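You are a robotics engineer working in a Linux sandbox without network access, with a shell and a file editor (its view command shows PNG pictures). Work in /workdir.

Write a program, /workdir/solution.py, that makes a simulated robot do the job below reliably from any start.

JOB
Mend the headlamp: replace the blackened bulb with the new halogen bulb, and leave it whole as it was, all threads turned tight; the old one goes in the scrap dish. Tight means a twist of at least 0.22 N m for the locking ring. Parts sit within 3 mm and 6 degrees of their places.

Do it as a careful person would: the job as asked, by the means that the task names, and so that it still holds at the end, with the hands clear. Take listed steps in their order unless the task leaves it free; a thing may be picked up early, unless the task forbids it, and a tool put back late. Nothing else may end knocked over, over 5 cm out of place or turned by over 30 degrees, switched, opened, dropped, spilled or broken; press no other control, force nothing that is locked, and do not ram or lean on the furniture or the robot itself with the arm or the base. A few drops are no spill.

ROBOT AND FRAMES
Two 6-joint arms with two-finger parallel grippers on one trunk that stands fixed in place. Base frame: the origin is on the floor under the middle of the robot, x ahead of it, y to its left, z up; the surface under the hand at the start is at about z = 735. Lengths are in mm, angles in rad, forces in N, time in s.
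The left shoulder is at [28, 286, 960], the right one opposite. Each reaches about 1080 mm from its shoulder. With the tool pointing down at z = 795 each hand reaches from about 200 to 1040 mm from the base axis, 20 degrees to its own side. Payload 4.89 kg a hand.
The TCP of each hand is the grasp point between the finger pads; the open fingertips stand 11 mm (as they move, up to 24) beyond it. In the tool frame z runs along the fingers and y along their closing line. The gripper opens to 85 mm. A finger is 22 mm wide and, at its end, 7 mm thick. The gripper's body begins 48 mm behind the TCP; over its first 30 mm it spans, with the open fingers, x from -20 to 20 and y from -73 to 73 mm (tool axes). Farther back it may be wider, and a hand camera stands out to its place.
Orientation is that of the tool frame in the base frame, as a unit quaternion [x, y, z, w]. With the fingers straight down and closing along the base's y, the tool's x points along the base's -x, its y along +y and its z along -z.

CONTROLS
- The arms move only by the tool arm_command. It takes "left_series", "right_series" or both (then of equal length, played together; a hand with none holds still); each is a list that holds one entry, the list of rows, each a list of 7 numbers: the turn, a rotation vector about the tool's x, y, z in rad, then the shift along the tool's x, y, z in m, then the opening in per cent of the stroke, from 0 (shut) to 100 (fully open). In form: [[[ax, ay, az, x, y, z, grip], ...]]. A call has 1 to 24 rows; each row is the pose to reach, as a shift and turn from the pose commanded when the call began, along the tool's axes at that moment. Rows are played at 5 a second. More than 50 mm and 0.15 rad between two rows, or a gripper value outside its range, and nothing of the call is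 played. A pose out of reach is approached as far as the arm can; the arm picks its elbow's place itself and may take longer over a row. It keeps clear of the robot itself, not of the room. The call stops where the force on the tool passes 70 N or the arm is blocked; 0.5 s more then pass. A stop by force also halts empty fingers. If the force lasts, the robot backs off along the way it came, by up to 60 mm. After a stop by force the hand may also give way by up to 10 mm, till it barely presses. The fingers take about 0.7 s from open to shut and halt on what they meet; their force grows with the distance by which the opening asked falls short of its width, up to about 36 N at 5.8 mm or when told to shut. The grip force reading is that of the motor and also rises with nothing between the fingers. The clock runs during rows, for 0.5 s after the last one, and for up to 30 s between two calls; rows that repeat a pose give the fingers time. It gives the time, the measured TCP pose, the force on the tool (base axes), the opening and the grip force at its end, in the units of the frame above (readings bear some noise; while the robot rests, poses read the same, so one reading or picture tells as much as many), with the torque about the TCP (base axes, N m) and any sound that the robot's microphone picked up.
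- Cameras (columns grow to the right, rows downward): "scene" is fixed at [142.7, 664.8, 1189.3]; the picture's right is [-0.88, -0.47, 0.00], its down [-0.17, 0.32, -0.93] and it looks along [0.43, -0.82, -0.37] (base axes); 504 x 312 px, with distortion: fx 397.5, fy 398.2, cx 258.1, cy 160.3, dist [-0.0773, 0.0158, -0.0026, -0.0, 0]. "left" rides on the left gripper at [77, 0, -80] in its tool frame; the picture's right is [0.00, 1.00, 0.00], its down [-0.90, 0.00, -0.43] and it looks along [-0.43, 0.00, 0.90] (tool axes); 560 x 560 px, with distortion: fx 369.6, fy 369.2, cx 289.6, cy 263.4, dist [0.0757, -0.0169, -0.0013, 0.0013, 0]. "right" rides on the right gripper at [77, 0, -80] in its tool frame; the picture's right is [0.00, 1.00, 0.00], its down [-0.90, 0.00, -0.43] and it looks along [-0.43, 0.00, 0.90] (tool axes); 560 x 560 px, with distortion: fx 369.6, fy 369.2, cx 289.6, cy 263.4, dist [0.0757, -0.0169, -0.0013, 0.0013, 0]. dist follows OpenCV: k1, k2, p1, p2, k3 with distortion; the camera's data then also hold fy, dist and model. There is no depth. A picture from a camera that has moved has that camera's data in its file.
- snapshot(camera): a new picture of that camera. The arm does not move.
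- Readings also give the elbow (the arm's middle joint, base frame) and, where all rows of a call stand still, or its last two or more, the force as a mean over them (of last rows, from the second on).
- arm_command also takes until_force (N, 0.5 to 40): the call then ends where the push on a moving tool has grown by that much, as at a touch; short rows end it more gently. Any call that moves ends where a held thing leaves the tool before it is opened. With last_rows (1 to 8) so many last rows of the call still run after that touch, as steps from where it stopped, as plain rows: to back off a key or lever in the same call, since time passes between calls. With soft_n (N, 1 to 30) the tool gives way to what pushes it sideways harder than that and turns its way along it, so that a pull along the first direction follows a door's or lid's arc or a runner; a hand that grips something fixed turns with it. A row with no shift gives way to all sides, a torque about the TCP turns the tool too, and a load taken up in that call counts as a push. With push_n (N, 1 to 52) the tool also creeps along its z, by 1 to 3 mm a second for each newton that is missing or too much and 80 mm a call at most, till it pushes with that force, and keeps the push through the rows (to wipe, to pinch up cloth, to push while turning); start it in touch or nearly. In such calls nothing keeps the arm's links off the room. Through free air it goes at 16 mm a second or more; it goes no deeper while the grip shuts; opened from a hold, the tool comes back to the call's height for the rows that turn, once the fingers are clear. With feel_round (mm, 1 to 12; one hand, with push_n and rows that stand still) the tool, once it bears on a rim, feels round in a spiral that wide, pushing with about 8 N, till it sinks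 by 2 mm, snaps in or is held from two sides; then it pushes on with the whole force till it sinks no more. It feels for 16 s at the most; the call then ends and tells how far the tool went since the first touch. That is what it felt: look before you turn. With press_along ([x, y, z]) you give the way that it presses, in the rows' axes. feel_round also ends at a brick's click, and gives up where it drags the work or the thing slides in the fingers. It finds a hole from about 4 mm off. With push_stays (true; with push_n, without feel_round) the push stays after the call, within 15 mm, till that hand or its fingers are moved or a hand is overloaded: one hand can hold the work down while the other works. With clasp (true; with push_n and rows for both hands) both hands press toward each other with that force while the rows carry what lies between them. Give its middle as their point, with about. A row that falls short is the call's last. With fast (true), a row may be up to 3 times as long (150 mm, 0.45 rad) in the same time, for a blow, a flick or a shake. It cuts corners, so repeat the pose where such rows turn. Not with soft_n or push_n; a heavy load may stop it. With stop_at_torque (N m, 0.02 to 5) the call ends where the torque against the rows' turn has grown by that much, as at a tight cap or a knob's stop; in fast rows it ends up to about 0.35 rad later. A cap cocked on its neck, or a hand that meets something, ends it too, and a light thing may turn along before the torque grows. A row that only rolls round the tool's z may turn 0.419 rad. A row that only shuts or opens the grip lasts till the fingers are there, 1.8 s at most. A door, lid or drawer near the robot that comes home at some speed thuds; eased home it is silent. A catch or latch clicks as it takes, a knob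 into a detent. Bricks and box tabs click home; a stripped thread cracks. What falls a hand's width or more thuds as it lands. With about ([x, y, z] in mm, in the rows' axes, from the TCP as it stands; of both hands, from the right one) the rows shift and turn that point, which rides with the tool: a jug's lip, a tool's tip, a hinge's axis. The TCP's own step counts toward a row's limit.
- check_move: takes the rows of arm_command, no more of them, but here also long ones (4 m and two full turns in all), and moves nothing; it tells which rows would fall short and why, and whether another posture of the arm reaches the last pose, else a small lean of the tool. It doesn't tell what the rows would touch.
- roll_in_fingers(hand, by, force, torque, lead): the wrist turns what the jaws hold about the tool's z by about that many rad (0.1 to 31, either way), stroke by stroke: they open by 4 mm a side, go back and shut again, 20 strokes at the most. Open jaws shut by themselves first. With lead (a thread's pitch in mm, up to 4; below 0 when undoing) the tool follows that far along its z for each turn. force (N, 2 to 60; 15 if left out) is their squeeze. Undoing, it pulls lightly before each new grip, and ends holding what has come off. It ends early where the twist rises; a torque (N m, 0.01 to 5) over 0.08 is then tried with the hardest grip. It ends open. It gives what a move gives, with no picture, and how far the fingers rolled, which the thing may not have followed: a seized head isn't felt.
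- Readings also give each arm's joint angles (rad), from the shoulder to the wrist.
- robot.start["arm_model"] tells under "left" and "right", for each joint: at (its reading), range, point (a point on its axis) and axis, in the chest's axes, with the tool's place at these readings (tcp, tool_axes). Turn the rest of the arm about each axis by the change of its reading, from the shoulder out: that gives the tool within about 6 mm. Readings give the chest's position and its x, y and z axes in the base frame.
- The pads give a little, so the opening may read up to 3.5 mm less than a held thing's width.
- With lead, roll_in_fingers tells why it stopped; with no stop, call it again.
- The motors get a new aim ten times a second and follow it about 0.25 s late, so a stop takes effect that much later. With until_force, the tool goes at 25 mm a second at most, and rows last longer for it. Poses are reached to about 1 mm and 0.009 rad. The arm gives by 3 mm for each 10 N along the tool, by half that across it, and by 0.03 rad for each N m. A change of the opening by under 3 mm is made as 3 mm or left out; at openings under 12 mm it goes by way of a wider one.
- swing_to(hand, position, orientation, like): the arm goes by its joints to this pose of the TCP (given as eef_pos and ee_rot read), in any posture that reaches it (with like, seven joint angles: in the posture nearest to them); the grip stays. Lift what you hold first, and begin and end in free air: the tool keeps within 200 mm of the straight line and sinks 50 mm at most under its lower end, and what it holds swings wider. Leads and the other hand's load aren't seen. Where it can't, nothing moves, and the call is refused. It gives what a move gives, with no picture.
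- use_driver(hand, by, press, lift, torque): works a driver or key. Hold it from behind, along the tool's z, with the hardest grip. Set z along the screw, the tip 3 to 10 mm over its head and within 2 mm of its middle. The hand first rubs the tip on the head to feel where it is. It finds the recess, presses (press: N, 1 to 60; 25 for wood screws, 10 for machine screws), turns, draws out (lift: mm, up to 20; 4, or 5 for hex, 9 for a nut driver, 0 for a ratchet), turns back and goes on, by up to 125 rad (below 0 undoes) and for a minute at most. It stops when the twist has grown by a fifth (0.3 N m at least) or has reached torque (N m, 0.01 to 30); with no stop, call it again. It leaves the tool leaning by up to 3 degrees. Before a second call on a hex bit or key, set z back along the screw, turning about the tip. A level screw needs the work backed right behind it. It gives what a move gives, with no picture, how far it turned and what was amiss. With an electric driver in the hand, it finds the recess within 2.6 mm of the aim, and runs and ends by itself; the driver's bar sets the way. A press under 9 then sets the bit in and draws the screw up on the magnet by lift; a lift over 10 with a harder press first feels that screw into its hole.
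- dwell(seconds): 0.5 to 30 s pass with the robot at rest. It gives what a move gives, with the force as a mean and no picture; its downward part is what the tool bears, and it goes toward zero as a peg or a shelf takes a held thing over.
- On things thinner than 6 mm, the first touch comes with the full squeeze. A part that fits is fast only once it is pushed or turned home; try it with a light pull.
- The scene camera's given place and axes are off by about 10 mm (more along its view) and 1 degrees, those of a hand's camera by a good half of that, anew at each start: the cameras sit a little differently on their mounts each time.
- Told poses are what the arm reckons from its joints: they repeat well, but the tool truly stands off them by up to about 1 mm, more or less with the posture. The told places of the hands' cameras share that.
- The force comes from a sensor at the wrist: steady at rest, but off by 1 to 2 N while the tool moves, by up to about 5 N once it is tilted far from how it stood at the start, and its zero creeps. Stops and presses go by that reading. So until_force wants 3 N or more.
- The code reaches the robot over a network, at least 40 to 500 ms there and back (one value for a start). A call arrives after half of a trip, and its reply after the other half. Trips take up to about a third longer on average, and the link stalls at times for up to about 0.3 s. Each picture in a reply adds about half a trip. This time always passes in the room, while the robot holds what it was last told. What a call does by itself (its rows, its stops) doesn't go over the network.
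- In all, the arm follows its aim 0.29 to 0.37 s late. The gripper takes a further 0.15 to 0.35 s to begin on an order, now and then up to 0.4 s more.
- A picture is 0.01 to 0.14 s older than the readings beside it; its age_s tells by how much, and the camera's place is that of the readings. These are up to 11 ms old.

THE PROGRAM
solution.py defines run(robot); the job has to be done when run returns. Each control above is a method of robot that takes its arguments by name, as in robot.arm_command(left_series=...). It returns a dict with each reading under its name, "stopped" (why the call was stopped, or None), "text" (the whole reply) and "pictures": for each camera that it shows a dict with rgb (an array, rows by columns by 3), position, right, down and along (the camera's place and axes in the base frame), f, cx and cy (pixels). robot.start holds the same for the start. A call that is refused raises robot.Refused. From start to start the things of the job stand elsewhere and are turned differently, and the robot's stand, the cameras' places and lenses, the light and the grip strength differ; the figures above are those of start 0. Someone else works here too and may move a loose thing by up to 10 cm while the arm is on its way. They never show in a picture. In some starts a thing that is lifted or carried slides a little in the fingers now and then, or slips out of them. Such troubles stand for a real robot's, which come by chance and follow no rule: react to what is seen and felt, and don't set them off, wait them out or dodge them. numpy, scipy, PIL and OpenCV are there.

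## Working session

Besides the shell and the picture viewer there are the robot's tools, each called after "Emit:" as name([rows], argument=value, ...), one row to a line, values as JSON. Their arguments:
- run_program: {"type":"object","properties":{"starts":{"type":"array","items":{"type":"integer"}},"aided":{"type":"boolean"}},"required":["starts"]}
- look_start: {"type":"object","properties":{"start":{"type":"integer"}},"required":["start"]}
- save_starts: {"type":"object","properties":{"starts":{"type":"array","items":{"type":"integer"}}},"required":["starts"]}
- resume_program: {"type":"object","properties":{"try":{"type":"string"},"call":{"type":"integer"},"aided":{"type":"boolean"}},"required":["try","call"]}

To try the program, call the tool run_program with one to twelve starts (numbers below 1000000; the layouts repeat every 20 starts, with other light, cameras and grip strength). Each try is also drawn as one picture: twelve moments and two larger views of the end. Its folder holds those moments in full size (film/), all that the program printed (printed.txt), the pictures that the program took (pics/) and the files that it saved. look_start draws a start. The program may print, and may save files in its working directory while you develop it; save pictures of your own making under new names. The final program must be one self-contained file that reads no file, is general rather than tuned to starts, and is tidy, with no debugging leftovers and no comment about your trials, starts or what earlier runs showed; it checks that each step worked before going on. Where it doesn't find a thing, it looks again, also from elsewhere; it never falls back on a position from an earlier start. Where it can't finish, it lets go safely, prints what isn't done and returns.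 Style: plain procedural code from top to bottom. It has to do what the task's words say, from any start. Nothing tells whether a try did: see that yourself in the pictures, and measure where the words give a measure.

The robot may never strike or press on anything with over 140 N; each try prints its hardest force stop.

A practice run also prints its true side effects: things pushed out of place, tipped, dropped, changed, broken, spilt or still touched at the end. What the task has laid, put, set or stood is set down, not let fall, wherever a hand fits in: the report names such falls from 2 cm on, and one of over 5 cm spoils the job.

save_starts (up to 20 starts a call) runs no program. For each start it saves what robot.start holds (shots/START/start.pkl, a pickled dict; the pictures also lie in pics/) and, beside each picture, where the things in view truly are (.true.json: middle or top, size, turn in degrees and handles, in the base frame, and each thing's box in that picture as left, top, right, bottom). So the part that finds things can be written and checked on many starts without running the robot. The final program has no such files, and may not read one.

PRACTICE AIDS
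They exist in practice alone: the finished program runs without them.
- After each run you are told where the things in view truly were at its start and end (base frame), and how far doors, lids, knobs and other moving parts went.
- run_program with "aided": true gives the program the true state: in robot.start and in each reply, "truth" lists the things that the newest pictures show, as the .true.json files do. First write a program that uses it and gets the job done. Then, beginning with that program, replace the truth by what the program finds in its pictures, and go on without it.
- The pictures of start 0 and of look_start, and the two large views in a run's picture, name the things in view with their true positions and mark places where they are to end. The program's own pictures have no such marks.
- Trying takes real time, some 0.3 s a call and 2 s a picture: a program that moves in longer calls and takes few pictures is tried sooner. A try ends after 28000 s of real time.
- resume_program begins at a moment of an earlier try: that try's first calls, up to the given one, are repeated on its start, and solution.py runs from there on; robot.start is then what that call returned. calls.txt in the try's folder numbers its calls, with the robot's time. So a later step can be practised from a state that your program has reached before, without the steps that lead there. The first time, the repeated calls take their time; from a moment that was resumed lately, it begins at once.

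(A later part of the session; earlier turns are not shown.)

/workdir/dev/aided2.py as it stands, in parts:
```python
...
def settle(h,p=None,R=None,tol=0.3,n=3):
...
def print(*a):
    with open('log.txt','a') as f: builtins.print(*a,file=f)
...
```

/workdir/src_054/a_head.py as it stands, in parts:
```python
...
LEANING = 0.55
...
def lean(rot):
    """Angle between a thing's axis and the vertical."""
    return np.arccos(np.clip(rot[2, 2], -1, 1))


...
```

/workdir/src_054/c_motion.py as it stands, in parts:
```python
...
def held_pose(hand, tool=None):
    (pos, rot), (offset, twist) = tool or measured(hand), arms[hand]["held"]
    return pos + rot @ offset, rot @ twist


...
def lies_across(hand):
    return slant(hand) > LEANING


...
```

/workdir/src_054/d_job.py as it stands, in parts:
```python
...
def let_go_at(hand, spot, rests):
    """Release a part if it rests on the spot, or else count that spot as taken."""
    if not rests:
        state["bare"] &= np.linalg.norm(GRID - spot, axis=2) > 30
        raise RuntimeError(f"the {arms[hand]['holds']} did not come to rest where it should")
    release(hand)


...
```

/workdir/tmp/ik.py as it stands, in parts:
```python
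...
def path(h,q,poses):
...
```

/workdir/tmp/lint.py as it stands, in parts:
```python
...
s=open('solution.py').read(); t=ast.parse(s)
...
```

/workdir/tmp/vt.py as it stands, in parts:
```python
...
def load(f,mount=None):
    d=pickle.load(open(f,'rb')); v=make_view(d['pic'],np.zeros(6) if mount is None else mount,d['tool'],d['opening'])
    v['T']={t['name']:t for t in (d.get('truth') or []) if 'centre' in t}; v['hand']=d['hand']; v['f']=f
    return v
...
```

```bash
cd /workdir && python3 build.py && sed -n 70,80p src/d_job.py && sed -n 138,162p src/d_job.py
```

```text
1275 lines
    rot = align(rot[:, 2], UP) @ rot if angle is None else yaw(angle)
    return tool_for(hand, (np.array(foot, float), rot))


def touch_down(hand, pos, rot, force=4.0):
    """Lower the hand till its load bears on something; gives how far above pos that was."""
    if not move(hand, pos + 10 * UP, rot, step=6, until_force=force + 1):
        move(hand, pos - 6 * UP, step=2.5, until_force=force)
    log("touch", arms[hand]["holds"], measured(hand)[0] - pos, state["reading"][hand + "_wrist_force"], state["reading"]["stopped"])
    return measured(hand)[0][2] - pos[2]



def feel_in(hand):
    """Feel round for the hole under a part that has come to bear on its rim."""
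    move(hand, rest=3, push_n=8, feel_round=3, press_along=downward(hand))
    log("felt", arms[hand]["holds"], measured(hand)[0], state["reading"]["stopped"], opening(hand))


def lay_down(hand, spot):
    """Lower the held part onto the spot below it as it hangs, and let it settle."""
    name, tool = arms[hand]["holds"], arms[hand]["aim"][1]
    pos = spot - load_underside(hand, tool)
    if 5 < touch_down(hand, pos, tool, 3) < 20 and name == "new bulb":
        feel_in(hand)
    gap = measured(hand)[0][2] - pos[2]
    let_go_at(hand, spot, gap < 7 and (gap > -3.5 or lies_across(hand)))
    del places[name]
    fly(hand, arms[hand]["aim"][0] + 100 * UP)
    fly(hand, spot + [-40, 0, 210], align(tool[:, 2], -UP) @ tool, 85)


def put_down(hand):
    """Set the held part on the table: a bulb on its side, any other part as it hangs."""
    name = arms[hand]["holds"]
    if THINGS[name] is A_BULB or lies_across(hand):
```

Emit:
run_program(starts=[725])

```text
start 725: the program ran to its end; ended at 538 s after 202 calls; force stops 0; side effects: none; picture: runs/055_start725/film.png
truly, at the start (base frame, mm): headlamp unit middle [515.0, -35.0, 777.0], turned -90.0 degrees; halogen bulb middle [514.0, -275.0, 785.0], turned -97.0 degrees; rubber dust cap middle [515.0, -35.0, 835.0], turned -90.0 degrees; scrap dish top [588.0, 247.0, 739.0], turned -87.0 degrees; scrap dish middle [588.0, 247.0, 748.0], turned -87.0 degrees; bulb block middle [513.0, -276.0, 764.0], turned -97.0 degrees; teal work t-shirt middle [804.0, 396.0, 778.0], its own corners (two of the hem, then the upper outer ends) [[679.0, 395.0, 744.0], [827.0, 409.0, 742.0], [713.0, 282.0, 737.0], [722.0, 457.0, 736.0]], the middle of its top edge [941.0, 365.0, 742.0], 14% lying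 open
truly, at the end (base frame, mm): headlamp unit middle [515.0, -35.0, 777.0], turned -90.0 degrees; rubber dust cap middle [515.0, -35.0, 835.0], turned -90.0 degrees; blackened bulb middle [591.0, 228.0, 755.0], turned 25.0 degrees; scrap dish top [588.0, 247.0, 739.0], turned -87.0 degrees; bulb block middle [513.0, -276.0, 764.0], turned -97.0 degrees
The headlamp is mended.
```

```bash
cd /workdir && grep -h "touch old bulb" runs/05[25]_*/log.txt runs/04*_*/log.txt 2>/dev/null | cut -c1-170 | head -60; grep -A1 -B8 "touch old bulb" runs/055_start725/log.txt | cut -c1-220
cat > solution.py <<'E'
def run(robot):
    print(robot.start["text"][:900])
E
```

```text
278.2 touch old bulb [ 0.77  0.03 -1.19] [-2.2, -0.7, 1.4] stopped in row 7 (left hand): the force on the tool changed by as much as was asked; the commanded pose now lie
313.8 touch old bulb [ 0.68 -0.51 -1.35] [0.1, -0.2, 2.7] stopped in row 7 (left hand): the force on the tool changed by as much as was asked; the commanded pose now lies
341.1 touch old bulb [ 0.12  0.06 -0.93] [1.2, 1.8, 0.0] stopped in row 7 (left hand): the force on the tool changed by as much as was asked; the commanded pose now lies 
288.4 touch old bulb [ 0.32 -0.12 -0.99] [-0.1, 0.6, -0.5] stopped in row 7 (left hand): the force on the tool changed by as much as was asked; the commanded pose now lie
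286.8 touch old bulb [ 0.9  -0.1  -0.96] [-1.9, -0.3, -2.4] stopped in row 7 (left hand): the force on the tool changed by as much as was asked; the commanded pose now li
283.9 touch old bulb [ 0.18 -0.3  -0.99] [-1.0, 2.0, -0.3] stopped in row 7 (left hand): the force on the tool changed by as much as was asked; the commanded pose now lie
275.9 touch old bulb [-0.05 -0.08  1.83] [-3.0, 0.5, -1.5] stopped in row 6 (left hand): the force on the tool changed by as much as was asked; the commanded pose now lie
291.2 touch old bulb [ 0.22 -0.04 -0.51] [3.6, -2.3, -2.2] stopped in row 7 (left hand): the force on the tool changed by as much as was asked; the commanded pose now lie
291.8 touch old bulb [ 0.28 -0.01  0.2 ] [-3.4, 1.4, 0.1] stopped in row 7 (left hand): the force on the tool changed by as much as was asked; the commanded pose now lies
333.2 touch old bulb [-0.06  0.35 -1.35] [1.9, 0.1, -1.6] stopped in row 7 (left hand): the force on the tool changed by as much as was asked; the commanded pose now lies
331.8 touch old bulb [ 0.68  0.47 -0.59] [0.9, -0.4, 2.2] stopped in row 7 (left hand): the force on the tool changed by as much as was asked; the commanded pose now lies
301.2 touch old bulb [-0.27 -0.16 -0.79] [-0.5, 2.0, 2.4] stopped in row 7 (left hand): the force on the tool changed by as much as was asked; the commanded pose now lies
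310.5 touch old bulb [ 1.33 -0.17 -0.89] [-2.0, 3.5, 0.8] stopped in row 7 (left hand): the force on the tool changed by as much as was asked; the commanded pose now lies
285.3 track old bulb 0.78 [514.83 -35.27 763.06] 0.07
292.1 grasp old bulb 23.6 [0.27 0.27 0.34] [-0.1, 1.1, -0.9]
296.6 in hand old bulb 0.67 [ 0.08 -0.15 18.34] [ 0.12 -0.12]
296.6 v031 left [546.1 247.6 945.7]
296.6 track scrap dish 0.84 [587.35 247.72 735.  ] 3.3
304.2 in hand old bulb 0.7 [-0.28 -0.2  18.34] [ 0.12 -0.12]
304.2 v032 left [578.7 273.7 861.1]
304.2 dish 1.0 0.06
310.5 touch old bulb [ 1.33 -0.17 -0.89] [-2.0, 3.5, 0.8] stopped in row 7 (left hand): the force on the tool changed by as much as was asked; the commanded pose now lies on the row's line, as far along as the tool got
320.8 v033 left [547.8 247.6 945.2]
```

Emit:
resume_program(try="054_start725", call=113)

```text
start 725: the program ran to its end; ended at 310 s after 0 calls; force stops 0; side effects: hl worn is still touched; picture: runs/056_start725/film.png
truly, at the start (base frame, mm): headlamp unit middle [515.0, -35.0, 777.0], turned -90.0 degrees; halogen bulb middle [514.0, -275.0, 785.0], turned -97.0 degrees; rubber dust cap middle [515.0, -35.0, 835.0], turned -90.0 degrees; scrap dish top [588.0, 247.0, 739.0], turned -87.0 degrees; scrap dish middle [588.0, 247.0, 748.0], turned -87.0 degrees; bulb block middle [513.0, -276.0, 764.0], turned -97.0 degrees; teal work t-shirt middle [804.0, 396.0, 778.0], its own corners (two of the hem, then the upper outer ends) [[679.0, 395.0, 744.0], [827.0, 409.0, 742.0], [713.0, 282.0, 737.0], [722.0, 457.0, 736.0]], the middle of its top edge [941.0, 365.0, 742.0], 14% lying open
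truly, at the end (base frame, mm): headlamp unit middle [515.0, -35.0, 777.0], turned -90.0 degrees; halogen bulb middle [514.0, -275.0, 785.0], turned -97.0 degrees; pressure collar middle [351.0, 44.0, 744.0], turned -90.0 degrees; locking ring middle [352.0, -112.0, 751.0], turned 91.0 degrees; rubber dust cap middle [472.0, 140.0, 768.0], turned -90.0 degrees; scrap dish top [588.0, 247.0, 739.0], turned -87.0 degrees; scrap dish middle [588.0, 247.0, 748.0], turned -87.0 degrees; teal work t-shirt middle [804.0, 396.0, 778.0], its own corners (two of the hem, then the upper outer ends) [[679.0, 395.0, 744.0], [827.0, 409.0, 742.0], [713.0, 282.0, 737.0], [722.0, 457.0, 736.0]], the middle of its top edge [941.0, 365.0, 742.0], 14% lying open; headlamp leaflet middle [806.0, -58.0, 868.0], turned -95.0 degrees; bulb block middle [513.0, -276.0, 764.0], turned -97.0 degrees
t: 309.9
left_eef_pos: [578.1, 273.8, 785.0]
left_ee_rot: [0.758, -0.483, 0.37, 0.234]
left_wrist_force: [-1.9, 3.2, 3.7]
left_ft_torque: [-0.18, -0.18, 0.04]
left_opening: 23.2
left_gripper_force: 37.9
left_joint angles: [-0.37, 0.602, 0.0, 2.342, 3.03, 0.668, 1.677]
left_elbow: [287.0, 500.8, 1310.2]
right_eef_pos: [399.6, -459.4, 1100.7]
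right_ee_rot: [0.0, 1.0, -0.002, -0.001]
right_wrist_force: [0.2, -0.3, 0.4]
right_ft_torque: [0.06, 0.04, 0.01]
right_opening: 85.1
right_gripper_force: 0.1
right_joint angles: [-0.515, -0.429, 0.0, 2.011, 1.581, 1.574, -0.515]
right_elbow: [-91.0, -327.0, 1346.0]
left joints allow a turn about the tool's z of: [4.712, -1.396]
chest position: [-0.1, 0.4, 960.1]
chest axes: [[1.0, 0.0, 0.0001], [0.0, 1.0, 0.0], [-0.0001, 0.0, 1.0]]
```

```bash
cd /workdir && python3 - <<'E'
p='src/d_job.py'; s=open(p).read()
a='''    """Lower the held part onto the spot below it as it hangs, and let it settle."""
'''
b='''    """Lower the held part onto the spot below it as it hangs, and let it settle.

    A part that is tilted or held across may turn between the pads before its touch is felt.
    """
'''
assert s.count(a)==1; s=s.replace(a,b)
a='''    let_go_at(hand, spot, gap < 7 and (gap > -3.5 or lies_across(hand)))
'''
b='''    gives_way = lies_across(hand) or lean(held_pose(hand)[1]) > LEANING
    let_go_at(hand, spot, gap < 7 and (gap > -3.5 or gives_way))
'''
assert s.count(a)==1; s=s.replace(a,b)
open(p,'w').write(s)
E
python3 build.py final && python3 tmp/lint.py && diff solution_final_a.py.bak solution.py; md5sum solution.py
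python3 - <<'E'
from PIL import Image, ImageDraw
import json,glob,os,numpy as np
rows=[]
for st in (724,8134):
    d=f'runs/054_start{st}/pics/'
    names=[os.path.basename(f)[:3] for f in sorted(glob.glob(d+'*_right.png'))]
    names=[n for n in names if 184<int(n)<212]
    print(st,[(n,json.load(open(d+n+'_right.json'))['position']) for n in names])
    rows.append((d,names[-6:]))
W=Image.new('RGB',(6*260,2*260))
for r,(d,names) in enumerate(rows):
    for i,n in enumerate(names):
        im=Image.open(d+n+'_right.png').convert('RGB').resize((260,260)); ImageDraw.Draw(im).text((5,5),n,fill=(255,255,0)); W.paste(im,(i*260,r*260))
W.save('tmp/m724.png')
E
```

```text
1249 lines
unused top: ['run']
dups []
long []
['log(']
880c880,883
<     """Lower the held part onto the spot below it as it hangs, and let it settle."""
---
>     """Lower the held part onto the spot below it as it hangs, and let it settle.
> 
>     A part that is tilted or held across may turn between the pads before its touch is felt.
>     """
886c889,890
<     let_go_at(hand, spot, gap < 7 and (gap > -3.5 or lies_across(hand)))
---
>     gives_way = lies_across(hand) or lean(held_pose(hand)[1]) > LEANING
>     let_go_at(hand, spot, gap < 7 and (gap > -3.5 or gives_way))
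ead4f708628f36412b5df6ae7cd3af42  solution.py
724 [('187', [336.8, 14.0, 981.0]), ('189', [238.9, -135.3, 971.5]), ('191', [238.4, -135.8, 906.4]), ('204', [239.0, -136.2, 971.7]), ('207', [183.4, -131.6, 971.6]), ('209', [183.6, -131.7, 905.5])]
8134 [('186', [329.1, 204.5, 972.1]), ('188', [329.5, 204.3, 905.3]), ('201', [330.1, 204.2, 971.1]), ('203', [288.7, 218.4, 971.2]), ('205', [289.3, 218.2, 905.3])]
```

View /workdir/tmp/m724.png

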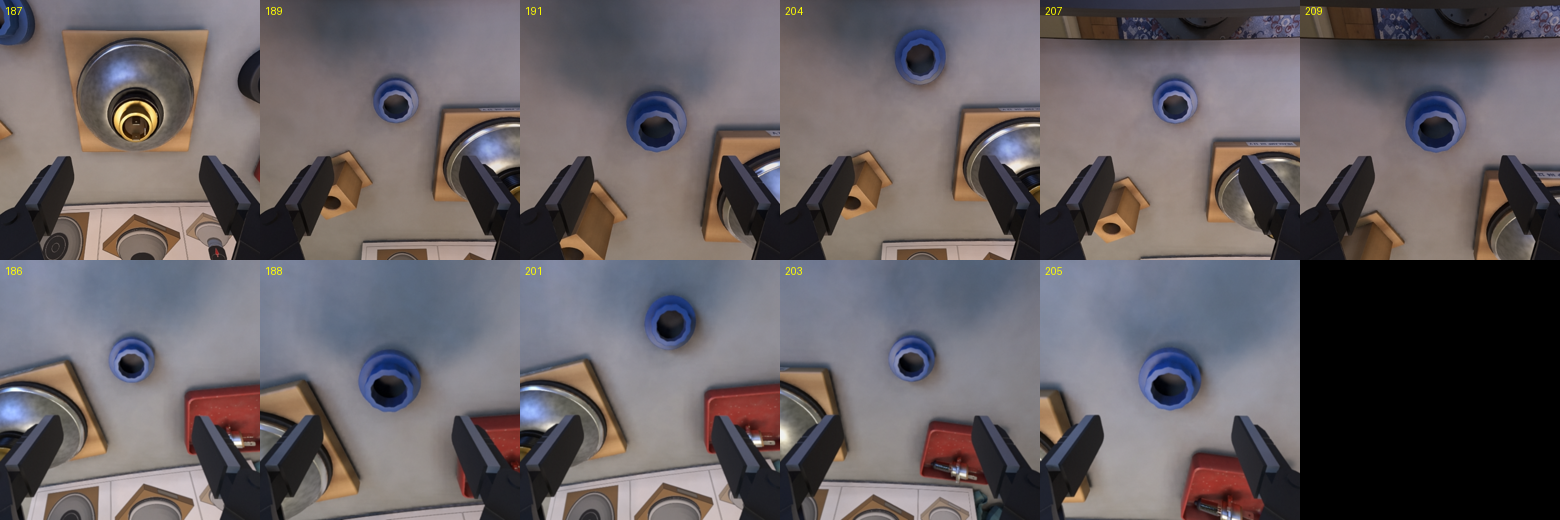

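Emit:
run_program(starts=[9040,9041,9042,9043,9044,9045,9046,9047,9048,9049,9050,9051])

```text
start 9040: the program ran to its end; ended at 536 s after 201 calls; force stops 0; side effects: none; picture: runs/057_start9040/film.png
truly, at the start (base frame, mm): headlamp unit middle [515.0, -85.0, 777.0], turned -90.0 degrees; halogen bulb middle [521.0, -263.0, 785.0], turned -105.0 degrees; rubber dust cap middle [515.0, -85.0, 835.0], turned -90.0 degrees; scrap dish top [589.0, 203.0, 739.0], turned -88.0 degrees; bulb block middle [520.0, -264.0, 764.0], turned -105.0 degrees; scrap dish middle [589.0, 203.0, 748.0], turned -88.0 degrees; headlamp leaflet middle [790.0, -104.0, 868.0], turned -95.0 degrees; teal work t-shirt middle [804.0, 346.0, 778.0], its own corners (two of the hem, then the upper outer ends) [[679.0, 345.0, 744.0], [827.0, 359.0, 742.0], [713.0, 232.0, 737.0], [722.0, 407.0, 736.0]], the middle of its top edge [941.0, 315.0, 742.0], 14% lying open
truly, at the end (base frame, mm): headlamp unit middle [515.0, -85.0, 777.0], turned -90.0 degrees; rubber dust cap middle [515.0, -85.0, 835.0], turned -90.0 degrees; blackened bulb middle [586.0, 192.0, 755.0], turned -18.0 degrees; scrap dish top [589.0, 203.0, 739.0], turned -88.0 degrees; bulb block middle [520.0, -264.0, 764.0], turned -105.0 degrees
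The headlamp is mended.

start 9041: the program ran to its end; ended at 542 s after 202 calls; force stops 0; side effects: none; picture: runs/057_start9041/film.png
truly, at the start (base frame, mm): headlamp unit middle [565.0, 15.0, 777.0], turned -90.0 degrees; halogen bulb middle [639.0, -236.0, 785.0], turned -87.0 degrees; rubber dust cap middle [565.0, 15.0, 835.0], turned -90.0 degrees; scrap dish top [665.0, 292.0, 739.0], turned -71.0 degrees; bulb block middle [639.0, -237.0, 764.0], turned -87.0 degrees; scrap dish middle [665.0, 292.0, 748.0], turned -71.0 degrees
truly, at the end (base frame, mm): headlamp unit middle [564.0, 14.0, 777.0], turned -90.0 degrees; locking ring middle [564.0, 14.0, 823.0], turned -161.0 degrees; rubber dust cap middle [564.0, 14.0, 835.0], turned -90.0 degrees; blackened bulb middle [667.0, 274.0, 755.0], turned 25.0 degrees; scrap dish top [665.0, 292.0, 739.0], turned -71.0 degrees
The headlamp is mended.

start 9042: the program ran to its end; ended at 479 s after 201 calls; force stops 0; side effects: none; picture: runs/057_start9042/film.png
truly, at the start (base frame, mm): headlamp unit middle [515.0, 15.0, 777.0], turned -90.0 degrees; halogen bulb middle [545.0, -187.0, 785.0], turned -72.0 degrees; rubber dust cap middle [515.0, 15.0, 835.0], turned -90.0 degrees; scrap dish top [582.0, 280.0, 739.0], turned -90.0 degrees; bulb block middle [544.0, -188.0, 764.0], turned -72.0 degrees; scrap dish middle [582.0, 280.0, 748.0], turned -90.0 degrees; headlamp leaflet middle [827.0, 16.0, 868.0], turned -98.0 degrees
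truly, at the end (base frame, mm): headlamp unit middle [515.0, 15.0, 777.0], turned -90.0 degrees; rubber dust cap middle [515.0, 15.0, 835.0], turned -90.0 degrees; blackened bulb middle [583.0, 259.0, 754.0], turned 13.0 degrees; scrap dish top [582.0, 280.0, 739.0], turned -90.0 degrees; scrap dish middle [582.0, 280.0, 748.0], turned -90.0 degrees
The headlamp is mended.

start 9043: the program ran to its end; ended at 521 s after 201 calls; force stops 0; side effects: none; picture: runs/057_start9043/film.png
truly, at the start (base frame, mm): headlamp unit middle [415.0, -85.0, 777.0], turned -90.0 degrees; halogen bulb middle [414.0, -277.0, 785.0], turned -126.0 degrees; rubber dust cap middle [415.0, -85.0, 835.0], turned -90.0 degrees; scrap dish top [529.0, 183.0, 739.0], turned -77.0 degrees; headlamp leaflet middle [717.0, -164.0, 868.0], turned -94.0 degrees; scrap dish middle [529.0, 183.0, 748.0], turned -77.0 degrees; teal work t-shirt middle [704.0, 346.0, 778.0], its own corners (two of the hem, then the upper outer ends) [[579.0, 345.0, 744.0], [727.0, 359.0, 742.0], [613.0, 232.0, 737.0], [622.0, 407.0, 736.0]], the middle of its top edge [841.0, 315.0, 742.0], 14% lying open; bulb block middle [413.0, -277.0, 764.0], turned -126.0 degrees
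truly, at the end (base frame, mm): headlamp unit middle [415.0, -85.0, 777.0], turned -91.0 degrees; rubber dust cap middle [415.0, -85.0, 835.0], turned -90.0 degrees; blackened bulb middle [534.0, 167.0, 755.0], turned 22.0 degrees; scrap dish top [529.0, 183.0, 739.0], turned -77.0 degrees; bulb block middle [413.0, -277.0, 764.0], turned -126.0 degrees
The headlamp is mended.

start 9044: the program ran to its end; ended at 496 s after 203 calls; force stops 0; side effects: none; picture: runs/057_start9044/film.png
truly, at the start (base frame, mm): 
truly, at the end (base frame, mm): headlamp unit middle [415.0, 15.0, 777.0], turned -90.0 degrees; pressure collar middle [414.0, 15.0, 826.0], turned -90.0 degrees; locking ring middle [415.0, 15.0, 823.0], turned 88.0 degrees; rubber dust cap middle [415.0, 15.0, 835.0], turned -90.0 degrees; blackened bulb middle [506.0, 273.0, 755.0], turned 10.0 degrees; scrap dish top [514.0, 291.0, 739.0], turned -92.0 degrees; scrap dish middle [514.0, 291.0, 748.0], turned -92.0 degrees; bulb block middle [457.0, -232.0, 764.0], turned -64.0 degrees; teal work t-shirt middle [704.0, 446.0, 778.0], its own corners (two of the hem, then the upper outer ends) [[579.0, 445.0, 744.0], [727.0, 459.0, 742.0], [613.0, 332.0, 737.0], [622.0, 507.0, 736.0]], the middle of its top edge [841.0, 415.0, 742.0], 14% lying open
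The headlamp is mended.

start 9045: the program ran to its end; ended at 530 s after 202 calls; force stops 0; side effects: none; picture: runs/057_start9045/film.png
truly, at the start (base frame, mm): headlamp unit middle [515.0, -35.0, 777.0], turned -90.0 degrees; halogen bulb middle [514.0, -275.0, 785.0], turned -97.0 degrees; rubber dust cap middle [515.0, -35.0, 835.0], turned -90.0 degrees; scrap dish top [588.0, 247.0, 739.0], turned -87.0 degrees; scrap dish middle [588.0, 247.0, 748.0], turned -87.0 degrees; bulb block middle [513.0, -276.0, 764.0], turned -97.0 degrees; headlamp leaflet middle [806.0, -58.0, 868.0], turned -95.0 degrees
truly, at the end (base frame, mm): headlamp unit middle [514.0, -36.0, 777.0], turned -90.0 degrees; rubber dust cap middle [514.0, -36.0, 835.0], turned -94.0 degrees; blackened bulb middle [593.0, 231.0, 755.0], turned 24.0 degrees; scrap dish top [588.0, 247.0, 739.0], turned -87.0 degrees; bulb block middle [513.0, -276.0, 764.0], turned -97.0 degrees
The headlamp is mended.

start 9046: the program ran to its end; ended at 529 s after 201 calls; force stops 0; side effects: none; picture: runs/057_start9046/film.png
truly, at the start (base frame, mm): 
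truly, at the end (base frame, mm): headlamp unit middle [515.0, -85.0, 777.0], turned -90.0 degrees; rubber dust cap middle [515.0, -85.0, 835.0], turned -90.0 degrees; blackened bulb middle [611.0, 172.0, 754.0], turned 12.0 degrees; scrap dish top [613.0, 186.0, 739.0], turned -96.0 degrees; bulb block middle [569.0, -310.0, 764.0], turned -71.0 degrees
The headlamp is mended.

start 9047: the program ran to its end; ended at 486 s after 201 calls; force stops 0; side effects: none; picture: runs/057_start9047/film.png
truly, at the start (base frame, mm): headlamp unit middle [515.0, 15.0, 777.0], turned -90.0 degrees; halogen bulb middle [528.0, -168.0, 785.0], turned -62.0 degrees; rubber dust cap middle [515.0, 15.0, 835.0], turned -90.0 degrees; scrap dish top [613.0, 299.0, 739.0], turned -84.0 degrees; bulb block middle [527.0, -169.0, 764.0], turned -62.0 degrees; scrap dish middle [613.0, 299.0, 748.0], turned -84.0 degrees; headlamp leaflet middle [786.0, -98.0, 868.0], turned -83.0 degrees
truly, at the end (base frame, mm): headlamp unit middle [515.0, 15.0, 777.0], turned -90.0 degrees; locking ring middle [515.0, 15.0, 823.0], turned -97.0 degrees; rubber dust cap middle [515.0, 15.0, 835.0], turned -85.0 degrees; blackened bulb middle [612.0, 283.0, 754.0], turned 13.0 degrees; scrap dish top [614.0, 299.0, 739.0], turned -84.0 degrees; scrap dish middle [614.0, 299.0, 748.0], turned -84.0 degrees
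The headlamp is mended.

start 9048: the program ran to its end; ended at 556 s after 202 calls; force stops 0; side effects: none; picture: runs/057_start9048/film.png
truly, at the start (base frame, mm): headlamp unit middle [415.0, -85.0, 777.0], turned -90.0 degrees; halogen bulb middle [448.0, -277.0, 785.0], turned -103.0 degrees; rubber dust cap middle [415.0, -85.0, 835.0], turned -90.0 degrees; scrap dish top [486.0, 186.0, 739.0], turned -84.0 degrees; headlamp leaflet middle [668.0, -43.0, 868.0], turned -92.0 degrees; scrap dish middle [486.0, 186.0, 748.0], turned -84.0 degrees; bulb block middle [448.0, -278.0, 764.0], turned -103.0 degrees; teal work t-shirt middle [704.0, 346.0, 778.0], its own corners (two of the hem, then the upper outer ends) [[579.0, 345.0, 744.0], [727.0, 359.0, 742.0], [613.0, 232.0, 737.0], [622.0, 407.0, 736.0]], the middle of its top edge [841.0, 315.0, 742.0], 14% lying open
truly, at the end (base frame, mm): headlamp unit middle [415.0, -85.0, 777.0], turned -90.0 degrees; rubber dust cap middle [415.0, -85.0, 835.0], turned -90.0 degrees; blackened bulb middle [489.0, 171.0, 755.0], turned 10.0 degrees; scrap dish top [486.0, 186.0, 739.0], turned -84.0 degrees; bulb block middle [448.0, -278.0, 764.0], turned -103.0 degrees
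The headlamp is mended.

start 9049: the program ran to its end; ended at 585 s after 202 calls; force stops 0; side effects: none; picture: runs/057_start9049/film.png
truly, at the start (base frame, mm): headlamp unit middle [465.0, 15.0, 777.0], turned -90.0 degrees; halogen bulb middle [501.0, -250.0, 785.0], turned -59.0 degrees; rubber dust cap middle [465.0, 15.0, 835.0], turned -90.0 degrees; scrap dish top [550.0, 281.0, 739.0], turned -88.0 degrees; scrap dish middle [550.0, 281.0, 748.0], turned -88.0 degrees; bulb block middle [501.0, -251.0, 764.0], turned -59.0 degrees; headlamp leaflet middle [768.0, 19.0, 868.0], turned -77.0 degrees
truly, at the end (base frame, mm): headlamp unit middle [465.0, 15.0, 777.0], turned -90.0 degrees; locking ring middle [465.0, 15.0, 823.0], turned -96.0 degrees; rubber dust cap middle [465.0, 15.0, 835.0], turned -95.0 degrees; blackened bulb middle [545.0, 258.0, 755.0], turned 3.0 degrees; scrap dish top [550.0, 281.0, 739.0], turned -88.0 degrees; bulb block middle [501.0, -251.0, 764.0], turned -59.0 degrees; scrap dish middle [550.0, 281.0, 748.0], turned -88.0 degrees
The headlamp is mended.

start 9050: the program ran to its end; ended at 496 s after 202 calls; force stops 0; side effects: none; picture: runs/057_start9050/film.png
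truly, at the start (base frame, mm): headlamp unit middle [515.0, 15.0, 777.0], turned -90.0 degrees; halogen bulb middle [588.0, -173.0, 785.0], turned -59.0 degrees; rubber dust cap middle [515.0, 15.0, 835.0], turned -90.0 degrees; scrap dish top [591.0, 306.0, 739.0], turned -96.0 degrees; bulb block middle [588.0, -174.0, 764.0], turned -59.0 degrees; scrap dish middle [591.0, 306.0, 748.0], turned -96.0 degrees; teal work t-shirt middle [804.0, 446.0, 778.0], its own corners (two of the hem, then the upper outer ends) [[679.0, 445.0, 744.0], [827.0, 459.0, 742.0], [713.0, 332.0, 737.0], [722.0, 507.0, 736.0]], the middle of its top edge [941.0, 415.0, 742.0], 14% lying open; headlamp leaflet middle [819.0, 69.0, 868.0], turned -95.0 degrees
truly, at the end (base frame, mm): headlamp unit middle [515.0, 14.0, 777.0], turned -90.0 degrees; locking ring middle [515.0, 14.0, 823.0], turned -70.0 degrees; rubber dust cap middle [515.0, 14.0, 835.0], turned -90.0 degrees; blackened bulb middle [596.0, 293.0, 755.0], turned 24.0 degrees; scrap dish top [591.0, 306.0, 739.0], turned -96.0 degrees; scrap dish middle [591.0, 306.0, 748.0], turned -96.0 degrees
The headlamp is mended.

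start 9051: the program ran to its end; ended at 533 s after 201 calls; force stops 0; side effects: none; picture: runs/057_start9051/film.png
truly, at the start (base frame, mm): headlamp unit middle [415.0, -35.0, 777.0], turned -90.0 degrees; halogen bulb middle [414.0, -226.0, 785.0], turned -110.0 degrees; rubber dust cap middle [415.0, -35.0, 835.0], turned -90.0 degrees; scrap dish top [495.0, 232.0, 739.0], turned -97.0 degrees; scrap dish middle [495.0, 232.0, 748.0], turned -97.0 degrees; bulb block middle [413.0, -226.0, 764.0], turned -110.0 degrees; headlamp leaflet middle [703.0, -79.0, 868.0], turned -94.0 degrees; teal work t-shirt middle [704.0, 396.0, 778.0], its own corners (two of the hem, then the upper outer ends) [[579.0, 395.0, 744.0], [727.0, 409.0, 742.0], [613.0, 282.0, 737.0], [622.0, 457.0, 736.0]], the middle of its top edge [841.0, 365.0, 742.0], 14% lying open
truly, at the end (base frame, mm): headlamp unit middle [415.0, -35.0, 777.0], turned -90.0 degrees; pressure collar middle [414.0, -35.0, 826.0], turned -91.0 degrees; rubber dust cap middle [415.0, -35.0, 835.0], turned -89.0 degrees; blackened bulb middle [500.0, 215.0, 755.0], turned 21.0 degrees; scrap dish top [495.0, 232.0, 739.0], turned -97.0 degrees; bulb block middle [413.0, -226.0, 764.0], turned -110.0 degrees; scrap dish middle [495.0, 232.0, 748.0], turned -97.0 degrees; teal work t-shirt middle [704.0, 396.0, 778.0], its own corners (two of the hem, then the upper outer ends) [[579.0, 395.0, 744.0], [727.0, 409.0, 742.0], [613.0, 282.0, 737.0], [622.0, 457.0, 736.0]], the middle of its top edge [841.0, 365.0, 742.0], 14% lying open
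The headlamp is mended.
```

Emit:
run_program(starts=[27152,27153,27154,27155,27156,27157,27158,27159,431205,431221,777763,912346])

```text
start 27152: the program ran to its end; ended at 511 s after 203 calls; force stops 0; side effects: none; picture: runs/058_start27152/film.png
truly, at the start (base frame, mm): headlamp unit middle [415.0, -35.0, 777.0], turned -90.0 degrees; halogen bulb middle [464.0, -279.0, 785.0], turned -56.0 degrees; rubber dust cap middle [415.0, -35.0, 835.0], turned -90.0 degrees; scrap dish top [489.0, 243.0, 739.0], turned -94.0 degrees; headlamp leaflet middle [715.0, -75.0, 868.0], turned -94.0 degrees; bulb block middle [464.0, -280.0, 764.0], turned -56.0 degrees; scrap dish middle [489.0, 243.0, 748.0], turned -94.0 degrees; teal work t-shirt middle [704.0, 396.0, 778.0], its own corners (two of the hem, then the upper outer ends) [[579.0, 395.0, 744.0], [727.0, 409.0, 742.0], [613.0, 282.0, 737.0], [622.0, 457.0, 736.0]], the middle of its top edge [841.0, 365.0, 742.0], 14% lying open
truly, at the end (base frame, mm): headlamp unit middle [415.0, -35.0, 777.0], turned -90.0 degrees; pressure collar middle [415.0, -34.0, 826.0], turned -89.0 degrees; locking ring middle [415.0, -35.0, 823.0], turned 147.0 degrees; rubber dust cap middle [415.0, -35.0, 835.0], turned -94.0 degrees; blackened bulb middle [492.0, 223.0, 755.0], turned 15.0 degrees; scrap dish top [489.0, 243.0, 739.0], turned -94.0 degrees; bulb block middle [464.0, -280.0, 764.0], turned -56.0 degrees; scrap dish middle [489.0, 243.0, 748.0], turned -94.0 degrees; teal work t-shirt middle [704.0, 396.0, 778.0], its own corners (two of the hem, then the upper outer ends) [[579.0, 395.0, 744.0], [727.0, 409.0, 742.0], [613.0, 282.0, 737.0], [622.0, 457.0, 736.0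]], the middle of its top edge [841.0, 365.0, 742.0], 14% lying open
The headlamp is mended.

start 27153: the program ran to its end; ended at 565 s after 202 calls; force stops 0; side effects: none; picture: runs/058_start27153/film.png
truly, at the start (base frame, mm): 
truly, at the end (base frame, mm): headlamp unit middle [515.0, 15.0, 777.0], turned -90.0 degrees; locking ring middle [515.0, 15.0, 823.0], turned -89.0 degrees; rubber dust cap middle [515.0, 15.0, 835.0], turned -90.0 degrees; blackened bulb middle [591.0, 295.0, 755.0], turned 20.0 degrees; scrap dish top [585.0, 307.0, 739.0], turned -96.0 degrees; bulb block middle [578.0, -262.0, 764.0], turned -74.0 degrees; scrap dish middle [585.0, 307.0, 748.0], turned -96.0 degrees
The headlamp is mended.

start 27154: the program ran to its end; ended at 493 s after 204 calls; force stops 0; side effects: none; picture: runs/058_start27154/film.png
truly, at the start (base frame, mm): 
truly, at the end (base frame, mm): headlamp unit middle [465.0, 15.0, 777.0], turned -90.0 degrees; locking ring middle [465.0, 15.0, 823.0], turned -100.0 degrees; rubber dust cap middle [465.0, 15.0, 835.0], turned -90.0 degrees; blackened bulb middle [537.0, 283.0, 754.0], turned 11.0 degrees; scrap dish top [536.0, 303.0, 739.0], turned -99.0 degrees; scrap dish middle [536.0, 303.0, 748.0], turned -99.0 degrees; bulb block middle [531.0, -240.0, 764.0], turned -69.0 degrees
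The headlamp is mended.

start 27155: the program ran to its end; ended at 561 s after 203 calls; force stops 0; side effects: none; picture: runs/058_start27155/film.png
truly, at the start (base frame, mm): headlamp unit middle [415.0, -35.0, 777.0], turned -90.0 degrees; halogen bulb middle [514.0, -212.0, 785.0], turned -106.0 degrees; rubber dust cap middle [415.0, -35.0, 835.0], turned -90.0 degrees; scrap dish top [484.0, 248.0, 739.0], turned -91.0 degrees; teal work t-shirt middle [703.0, 396.0, 778.0], its own corners (two of the hem, then the upper outer ends) [[579.0, 396.0, 744.0], [727.0, 409.0, 742.0], [613.0, 282.0, 737.0], [622.0, 457.0, 736.0]], the middle of its top edge [841.0, 365.0, 742.0], 14% lying open; bulb block middle [513.0, -213.0, 764.0], turned -106.0 degrees; scrap dish middle [484.0, 248.0, 748.0], turned -91.0 degrees; headlamp leaflet middle [690.0, -53.0, 868.0], turned -93.0 degrees
truly, at the end (base frame, mm): headlamp unit middle [415.0, -36.0, 777.0], turned -90.0 degrees; rubber dust cap middle [415.0, -36.0, 835.0], turned -89.0 degrees; blackened bulb middle [484.0, 232.0, 755.0], turned 22.0 degrees; scrap dish top [484.0, 248.0, 739.0], turned -91.0 degrees; scrap dish middle [484.0, 248.0, 748.0], turned -91.0 degrees; bulb block middle [513.0, -213.0, 764.0], turned -106.0 degrees; teal work t-shirt middle [703.0, 396.0, 778.0], its own corners (two of the hem, then the upper outer ends) [[579.0, 396.0, 744.0], [727.0, 409.0, 742.0], [613.0, 282.0, 737.0], [622.0, 457.0, 736.0]], the middle of its top edge [841.0, 365.0, 742.0], 14% lying open
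The headlamp is mended.

start 27156: the program ran to its end; ended at 474 s after 201 calls; force stops 0; side effects: none; picture: runs/058_start27156/film.png
truly, at the start (base frame, mm): headlamp unit middle [465.0, -85.0, 777.0], turned -90.0 degrees; halogen bulb middle [489.0, -267.0, 785.0], turned -105.0 degrees; rubber dust cap middle [465.0, -85.0, 835.0], turned -90.0 degrees; scrap dish top [539.0, 182.0, 739.0], turned -96.0 degrees; scrap dish middle [539.0, 182.0, 748.0], turned -96.0 degrees; headlamp leaflet middle [730.0, -65.0, 868.0], turned -93.0 degrees; bulb block middle [488.0, -267.0, 764.0], turned -105.0 degrees; teal work t-shirt middle [754.0, 346.0, 778.0], its own corners (two of the hem, then the upper outer ends) [[629.0, 345.0, 744.0], [777.0, 359.0, 742.0], [663.0, 232.0, 737.0], [672.0, 407.0, 736.0]], the middle of its top edge [891.0, 315.0, 742.0], 14% lying open
truly, at the end (base frame, mm): headlamp unit middle [465.0, -85.0, 777.0], turned -90.0 degrees; rubber dust cap middle [465.0, -85.0, 835.0], turned -90.0 degrees; blackened bulb middle [539.0, 167.0, 754.0], turned 13.0 degrees; scrap dish top [539.0, 182.0, 739.0], turned -96.0 degrees; bulb block middle [488.0, -267.0, 764.0], turned -105.0 degrees
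The headlamp is mended.

start 27157: the program ran to its end; ended at 548 s after 202 calls; force stops 0; side effects: none; picture: runs/058_start27157/film.png
truly, at the start (base frame, mm): headlamp unit middle [415.0, 15.0, 777.0], turned -90.0 degrees; halogen bulb middle [470.0, -162.0, 785.0], turned -81.0 degrees; rubber dust cap middle [415.0, 15.0, 835.0], turned -90.0 degrees; scrap dish top [497.0, 281.0, 739.0], turned -91.0 degrees; headlamp leaflet middle [672.0, 86.0, 868.0], turned -90.0 degrees; scrap dish middle [497.0, 281.0, 748.0], turned -91.0 degrees; bulb block middle [470.0, -163.0, 764.0], turned -81.0 degrees; teal work t-shirt middle [703.0, 446.0, 778.0], its own corners (two of the hem, then the upper outer ends) [[579.0, 446.0, 744.0], [727.0, 459.0, 742.0], [613.0, 332.0, 737.0], [622.0, 507.0, 736.0]], the middle of its top edge [841.0, 415.0, 742.0], 14% lying open
truly, at the end (base frame, mm): headlamp unit middle [414.0, 15.0, 777.0], turned -90.0 degrees; rubber dust cap middle [414.0, 15.0, 835.0], turned -90.0 degrees; blackened bulb middle [497.0, 264.0, 754.0], turned 14.0 degrees; scrap dish top [497.0, 281.0, 739.0], turned -91.0 degrees; scrap dish middle [497.0, 281.0, 748.0], turned -91.0 degrees; teal work t-shirt middle [703.0, 446.0, 778.0], its own corners (two of the hem, then the upper outer ends) [[579.0, 446.0, 744.0], [727.0, 459.0, 742.0], [613.0, 332.0, 737.0], [622.0, 507.0, 736.0]], the middle of its top edge [841.0, 415.0, 742.0], 14% lying open
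The headlamp is mended.

start 27158: the program ran to its end; ended at 493 s after 201 calls; force stops 0; side effects: none; picture: runs/058_start27158/film.png
truly, at the start (base frame, mm): headlamp unit middle [565.0, -35.0, 777.0], turned -90.0 degrees; halogen bulb middle [595.0, -235.0, 785.0], turned -69.0 degrees; rubber dust cap middle [565.0, -35.0, 835.0], turned -90.0 degrees; scrap dish top [636.0, 240.0, 739.0], turned -87.0 degrees; bulb block middle [595.0, -236.0, 764.0], turned -69.0 degrees; scrap dish middle [636.0, 240.0, 748.0], turned -87.0 degrees; headlamp leaflet middle [840.0, -45.0, 868.0], turned -84.0 degrees
truly, at the end (base frame, mm): headlamp unit middle [565.0, -35.0, 777.0], turned -90.0 degrees; rubber dust cap middle [565.0, -35.0, 835.0], turned -89.0 degrees; blackened bulb middle [637.0, 221.0, 754.0], turned 11.0 degrees; scrap dish top [636.0, 240.0, 739.0], turned -87.0 degrees
The headlamp is mended.

start 27159: the program ran to its end; ended at 497 s after 202 calls; force stops 0; side effects: none; picture: runs/058_start27159/film.png
truly, at the start (base frame, mm): 
truly, at the end (base frame, mm): headlamp unit middle [514.0, 14.0, 777.0], turned -90.0 degrees; rubber dust cap middle [514.0, 14.0, 835.0], turned -90.0 degrees; blackened bulb middle [613.0, 264.0, 755.0], turned 11.0 degrees; scrap dish top [617.0, 285.0, 739.0], turned -82.0 degrees
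The headlamp is mended.

start 431205: the program ran to its end; ended at 486 s after 201 calls; force stops 0; side effects: none; picture: runs/058_start431205/film.png
truly, at the start (base frame, mm): headlamp unit middle [515.0, -35.0, 777.0], turned -90.0 degrees; halogen bulb middle [514.0, -275.0, 785.0], turned -97.0 degrees; rubber dust cap middle [515.0, -35.0, 835.0], turned -90.0 degrees; scrap dish top [588.0, 247.0, 739.0], turned -87.0 degrees; bulb block middle [513.0, -276.0, 764.0], turned -97.0 degrees; scrap dish middle [588.0, 247.0, 748.0], turned -87.0 degrees; headlamp leaflet middle [806.0, -58.0, 868.0], turned -95.0 degrees
truly, at the end (base frame, mm): headlamp unit middle [515.0, -35.0, 777.0], turned -90.0 degrees; rubber dust cap middle [515.0, -35.0, 835.0], turned -90.0 degrees; blackened bulb middle [591.0, 236.0, 755.0], turned 16.0 degrees; scrap dish top [588.0, 247.0, 739.0], turned -87.0 degrees; bulb block middle [513.0, -276.0, 764.0], turned -97.0 degrees
The headlamp is mended.

start 431221: the program ran to its end; ended at 568 s after 204 calls; force stops 0; side effects: none; picture: runs/058_start431221/film.png
truly, at the start (base frame, mm): headlamp unit middle [565.0, 15.0, 777.0], turned -90.0 degrees; halogen bulb middle [639.0, -236.0, 785.0], turned -87.0 degrees; rubber dust cap middle [565.0, 15.0, 835.0], turned -90.0 degrees; scrap dish top [665.0, 292.0, 739.0], turned -71.0 degrees; bulb block middle [639.0, -237.0, 764.0], turned -87.0 degrees; scrap dish middle [665.0, 292.0, 748.0], turned -71.0 degrees; teal work t-shirt middle [854.0, 446.0, 778.0], its own corners (two of the hem, then the upper outer ends) [[729.0, 445.0, 744.0], [877.0, 459.0, 742.0], [763.0, 332.0, 737.0], [772.0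, 507.0, 736.0]], the middle of its top edge [991.0, 415.0, 742.0], 14% lying open
truly, at the end (base frame, mm): headlamp unit middle [564.0, 15.0, 777.0], turned -90.0 degrees; pressure collar middle [564.0, 15.0, 826.0], turned -91.0 degrees; rubber dust cap middle [564.0, 15.0, 835.0], turned -86.0 degrees; blackened bulb middle [665.0, 284.0, 755.0], turned 1.0 degrees; scrap dish top [665.0, 292.0, 739.0], turned -71.0 degrees
The headlamp is mended.

start 777763: the program ran to its end; ended at 577 s after 202 calls; force stops 0; side effects: none; picture: runs/058_start777763/film.png
truly, at the start (base frame, mm): headlamp unit middle [415.0, -85.0, 777.0], turned -90.0 degrees; halogen bulb middle [414.0, -277.0, 785.0], turned -126.0 degrees; rubber dust cap middle [415.0, -85.0, 835.0], turned -90.0 degrees; scrap dish top [529.0, 183.0, 739.0], turned -77.0 degrees; scrap dish middle [529.0, 183.0, 748.0], turned -77.0 degrees; headlamp leaflet middle [717.0, -164.0, 868.0], turned -94.0 degrees; teal work t-shirt middle [704.0, 346.0, 778.0], its own corners (two of the hem, then the upper outer ends) [[579.0, 345.0, 744.0], [727.0, 359.0, 742.0], [613.0, 232.0, 737.0], [622.0, 407.0, 736.0]], the middle of its top edge [841.0, 315.0, 742.0], 14% lying open; bulb block middle [413.0, -277.0, 764.0], turned -126.0 degrees
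truly, at the end (base frame, mm): headlamp unit middle [415.0, -85.0, 777.0], turned -90.0 degrees; locking ring middle [415.0, -85.0, 823.0], turned -119.0 degrees; rubber dust cap middle [415.0, -85.0, 835.0], turned -90.0 degrees; blackened bulb middle [530.0, 164.0, 754.0], turned 13.0 degrees; scrap dish top [529.0, 183.0, 739.0], turned -77.0 degrees; bulb block middle [413.0, -277.0, 764.0], turned -126.0 degrees
The headlamp is mended.

start 912346: the program ran to its end; ended at 481 s after 200 calls; force stops 0; side effects: none; picture: runs/058_start912346/film.png
truly, at the start (base frame, mm): 
truly, at the end (base frame, mm): headlamp unit middle [515.0, -85.0, 777.0], turned -89.0 degrees; pressure collar middle [514.0, -85.0, 826.0], turned -90.0 degrees; rubber dust cap middle [515.0, -85.0, 835.0], turned -87.0 degrees; blackened bulb middle [614.0, 163.0, 755.0], turned 27.0 degrees; scrap dish top [613.0, 186.0, 739.0], turned -96.0 degrees; bulb block middle [569.0, -310.0, 764.0], turned -71.0 degrees
The headlamp is mended.
```

View /workdir/runs/058_start912346/film.png

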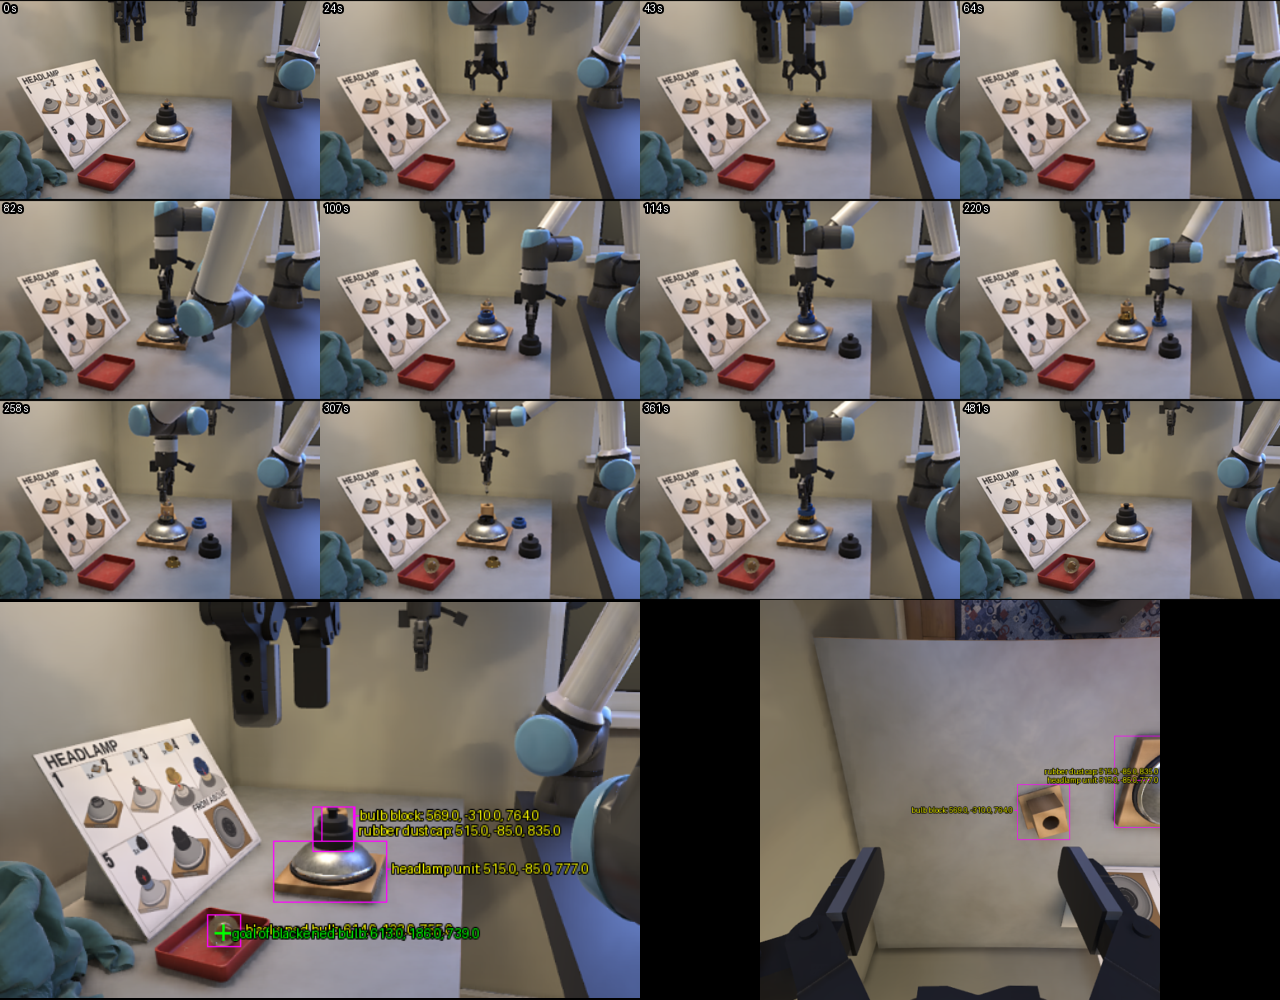

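```bash
cd /workdir && md5sum solution.py && grep -c "" solution.py && grep -nE "truth|pickle|open\(|keep\(|[^.]log\(" solution.py; cat runs/05[78]_*/printed.txt | sort | uniq -c; rm -f solution_final_a.py.bak
python3 - <<'E'
from PIL import Image, ImageDraw
import glob
fs=sorted(glob.glob('/workdir/runs/05[78]_*/film.png'))
W=Image.new('RGB',(4*400,6*250))
for i,f in enumerate(fs):
    im=Image.open(f).convert('RGB').crop((960,400,1280,600)).resize((400,250)); ImageDraw.Draw(im).text((300,5),f.split('_start')[1].split('/')[0],fill=(255,255,0)); W.paste(im,((i%4)*400,(i//4)*250))
W.save('/workdir/tmp/ends.png')
E
```

```text
ead4f708628f36412b5df6ae7cd3af42  solution.py
1248
     24 The headlamp is mended.
```

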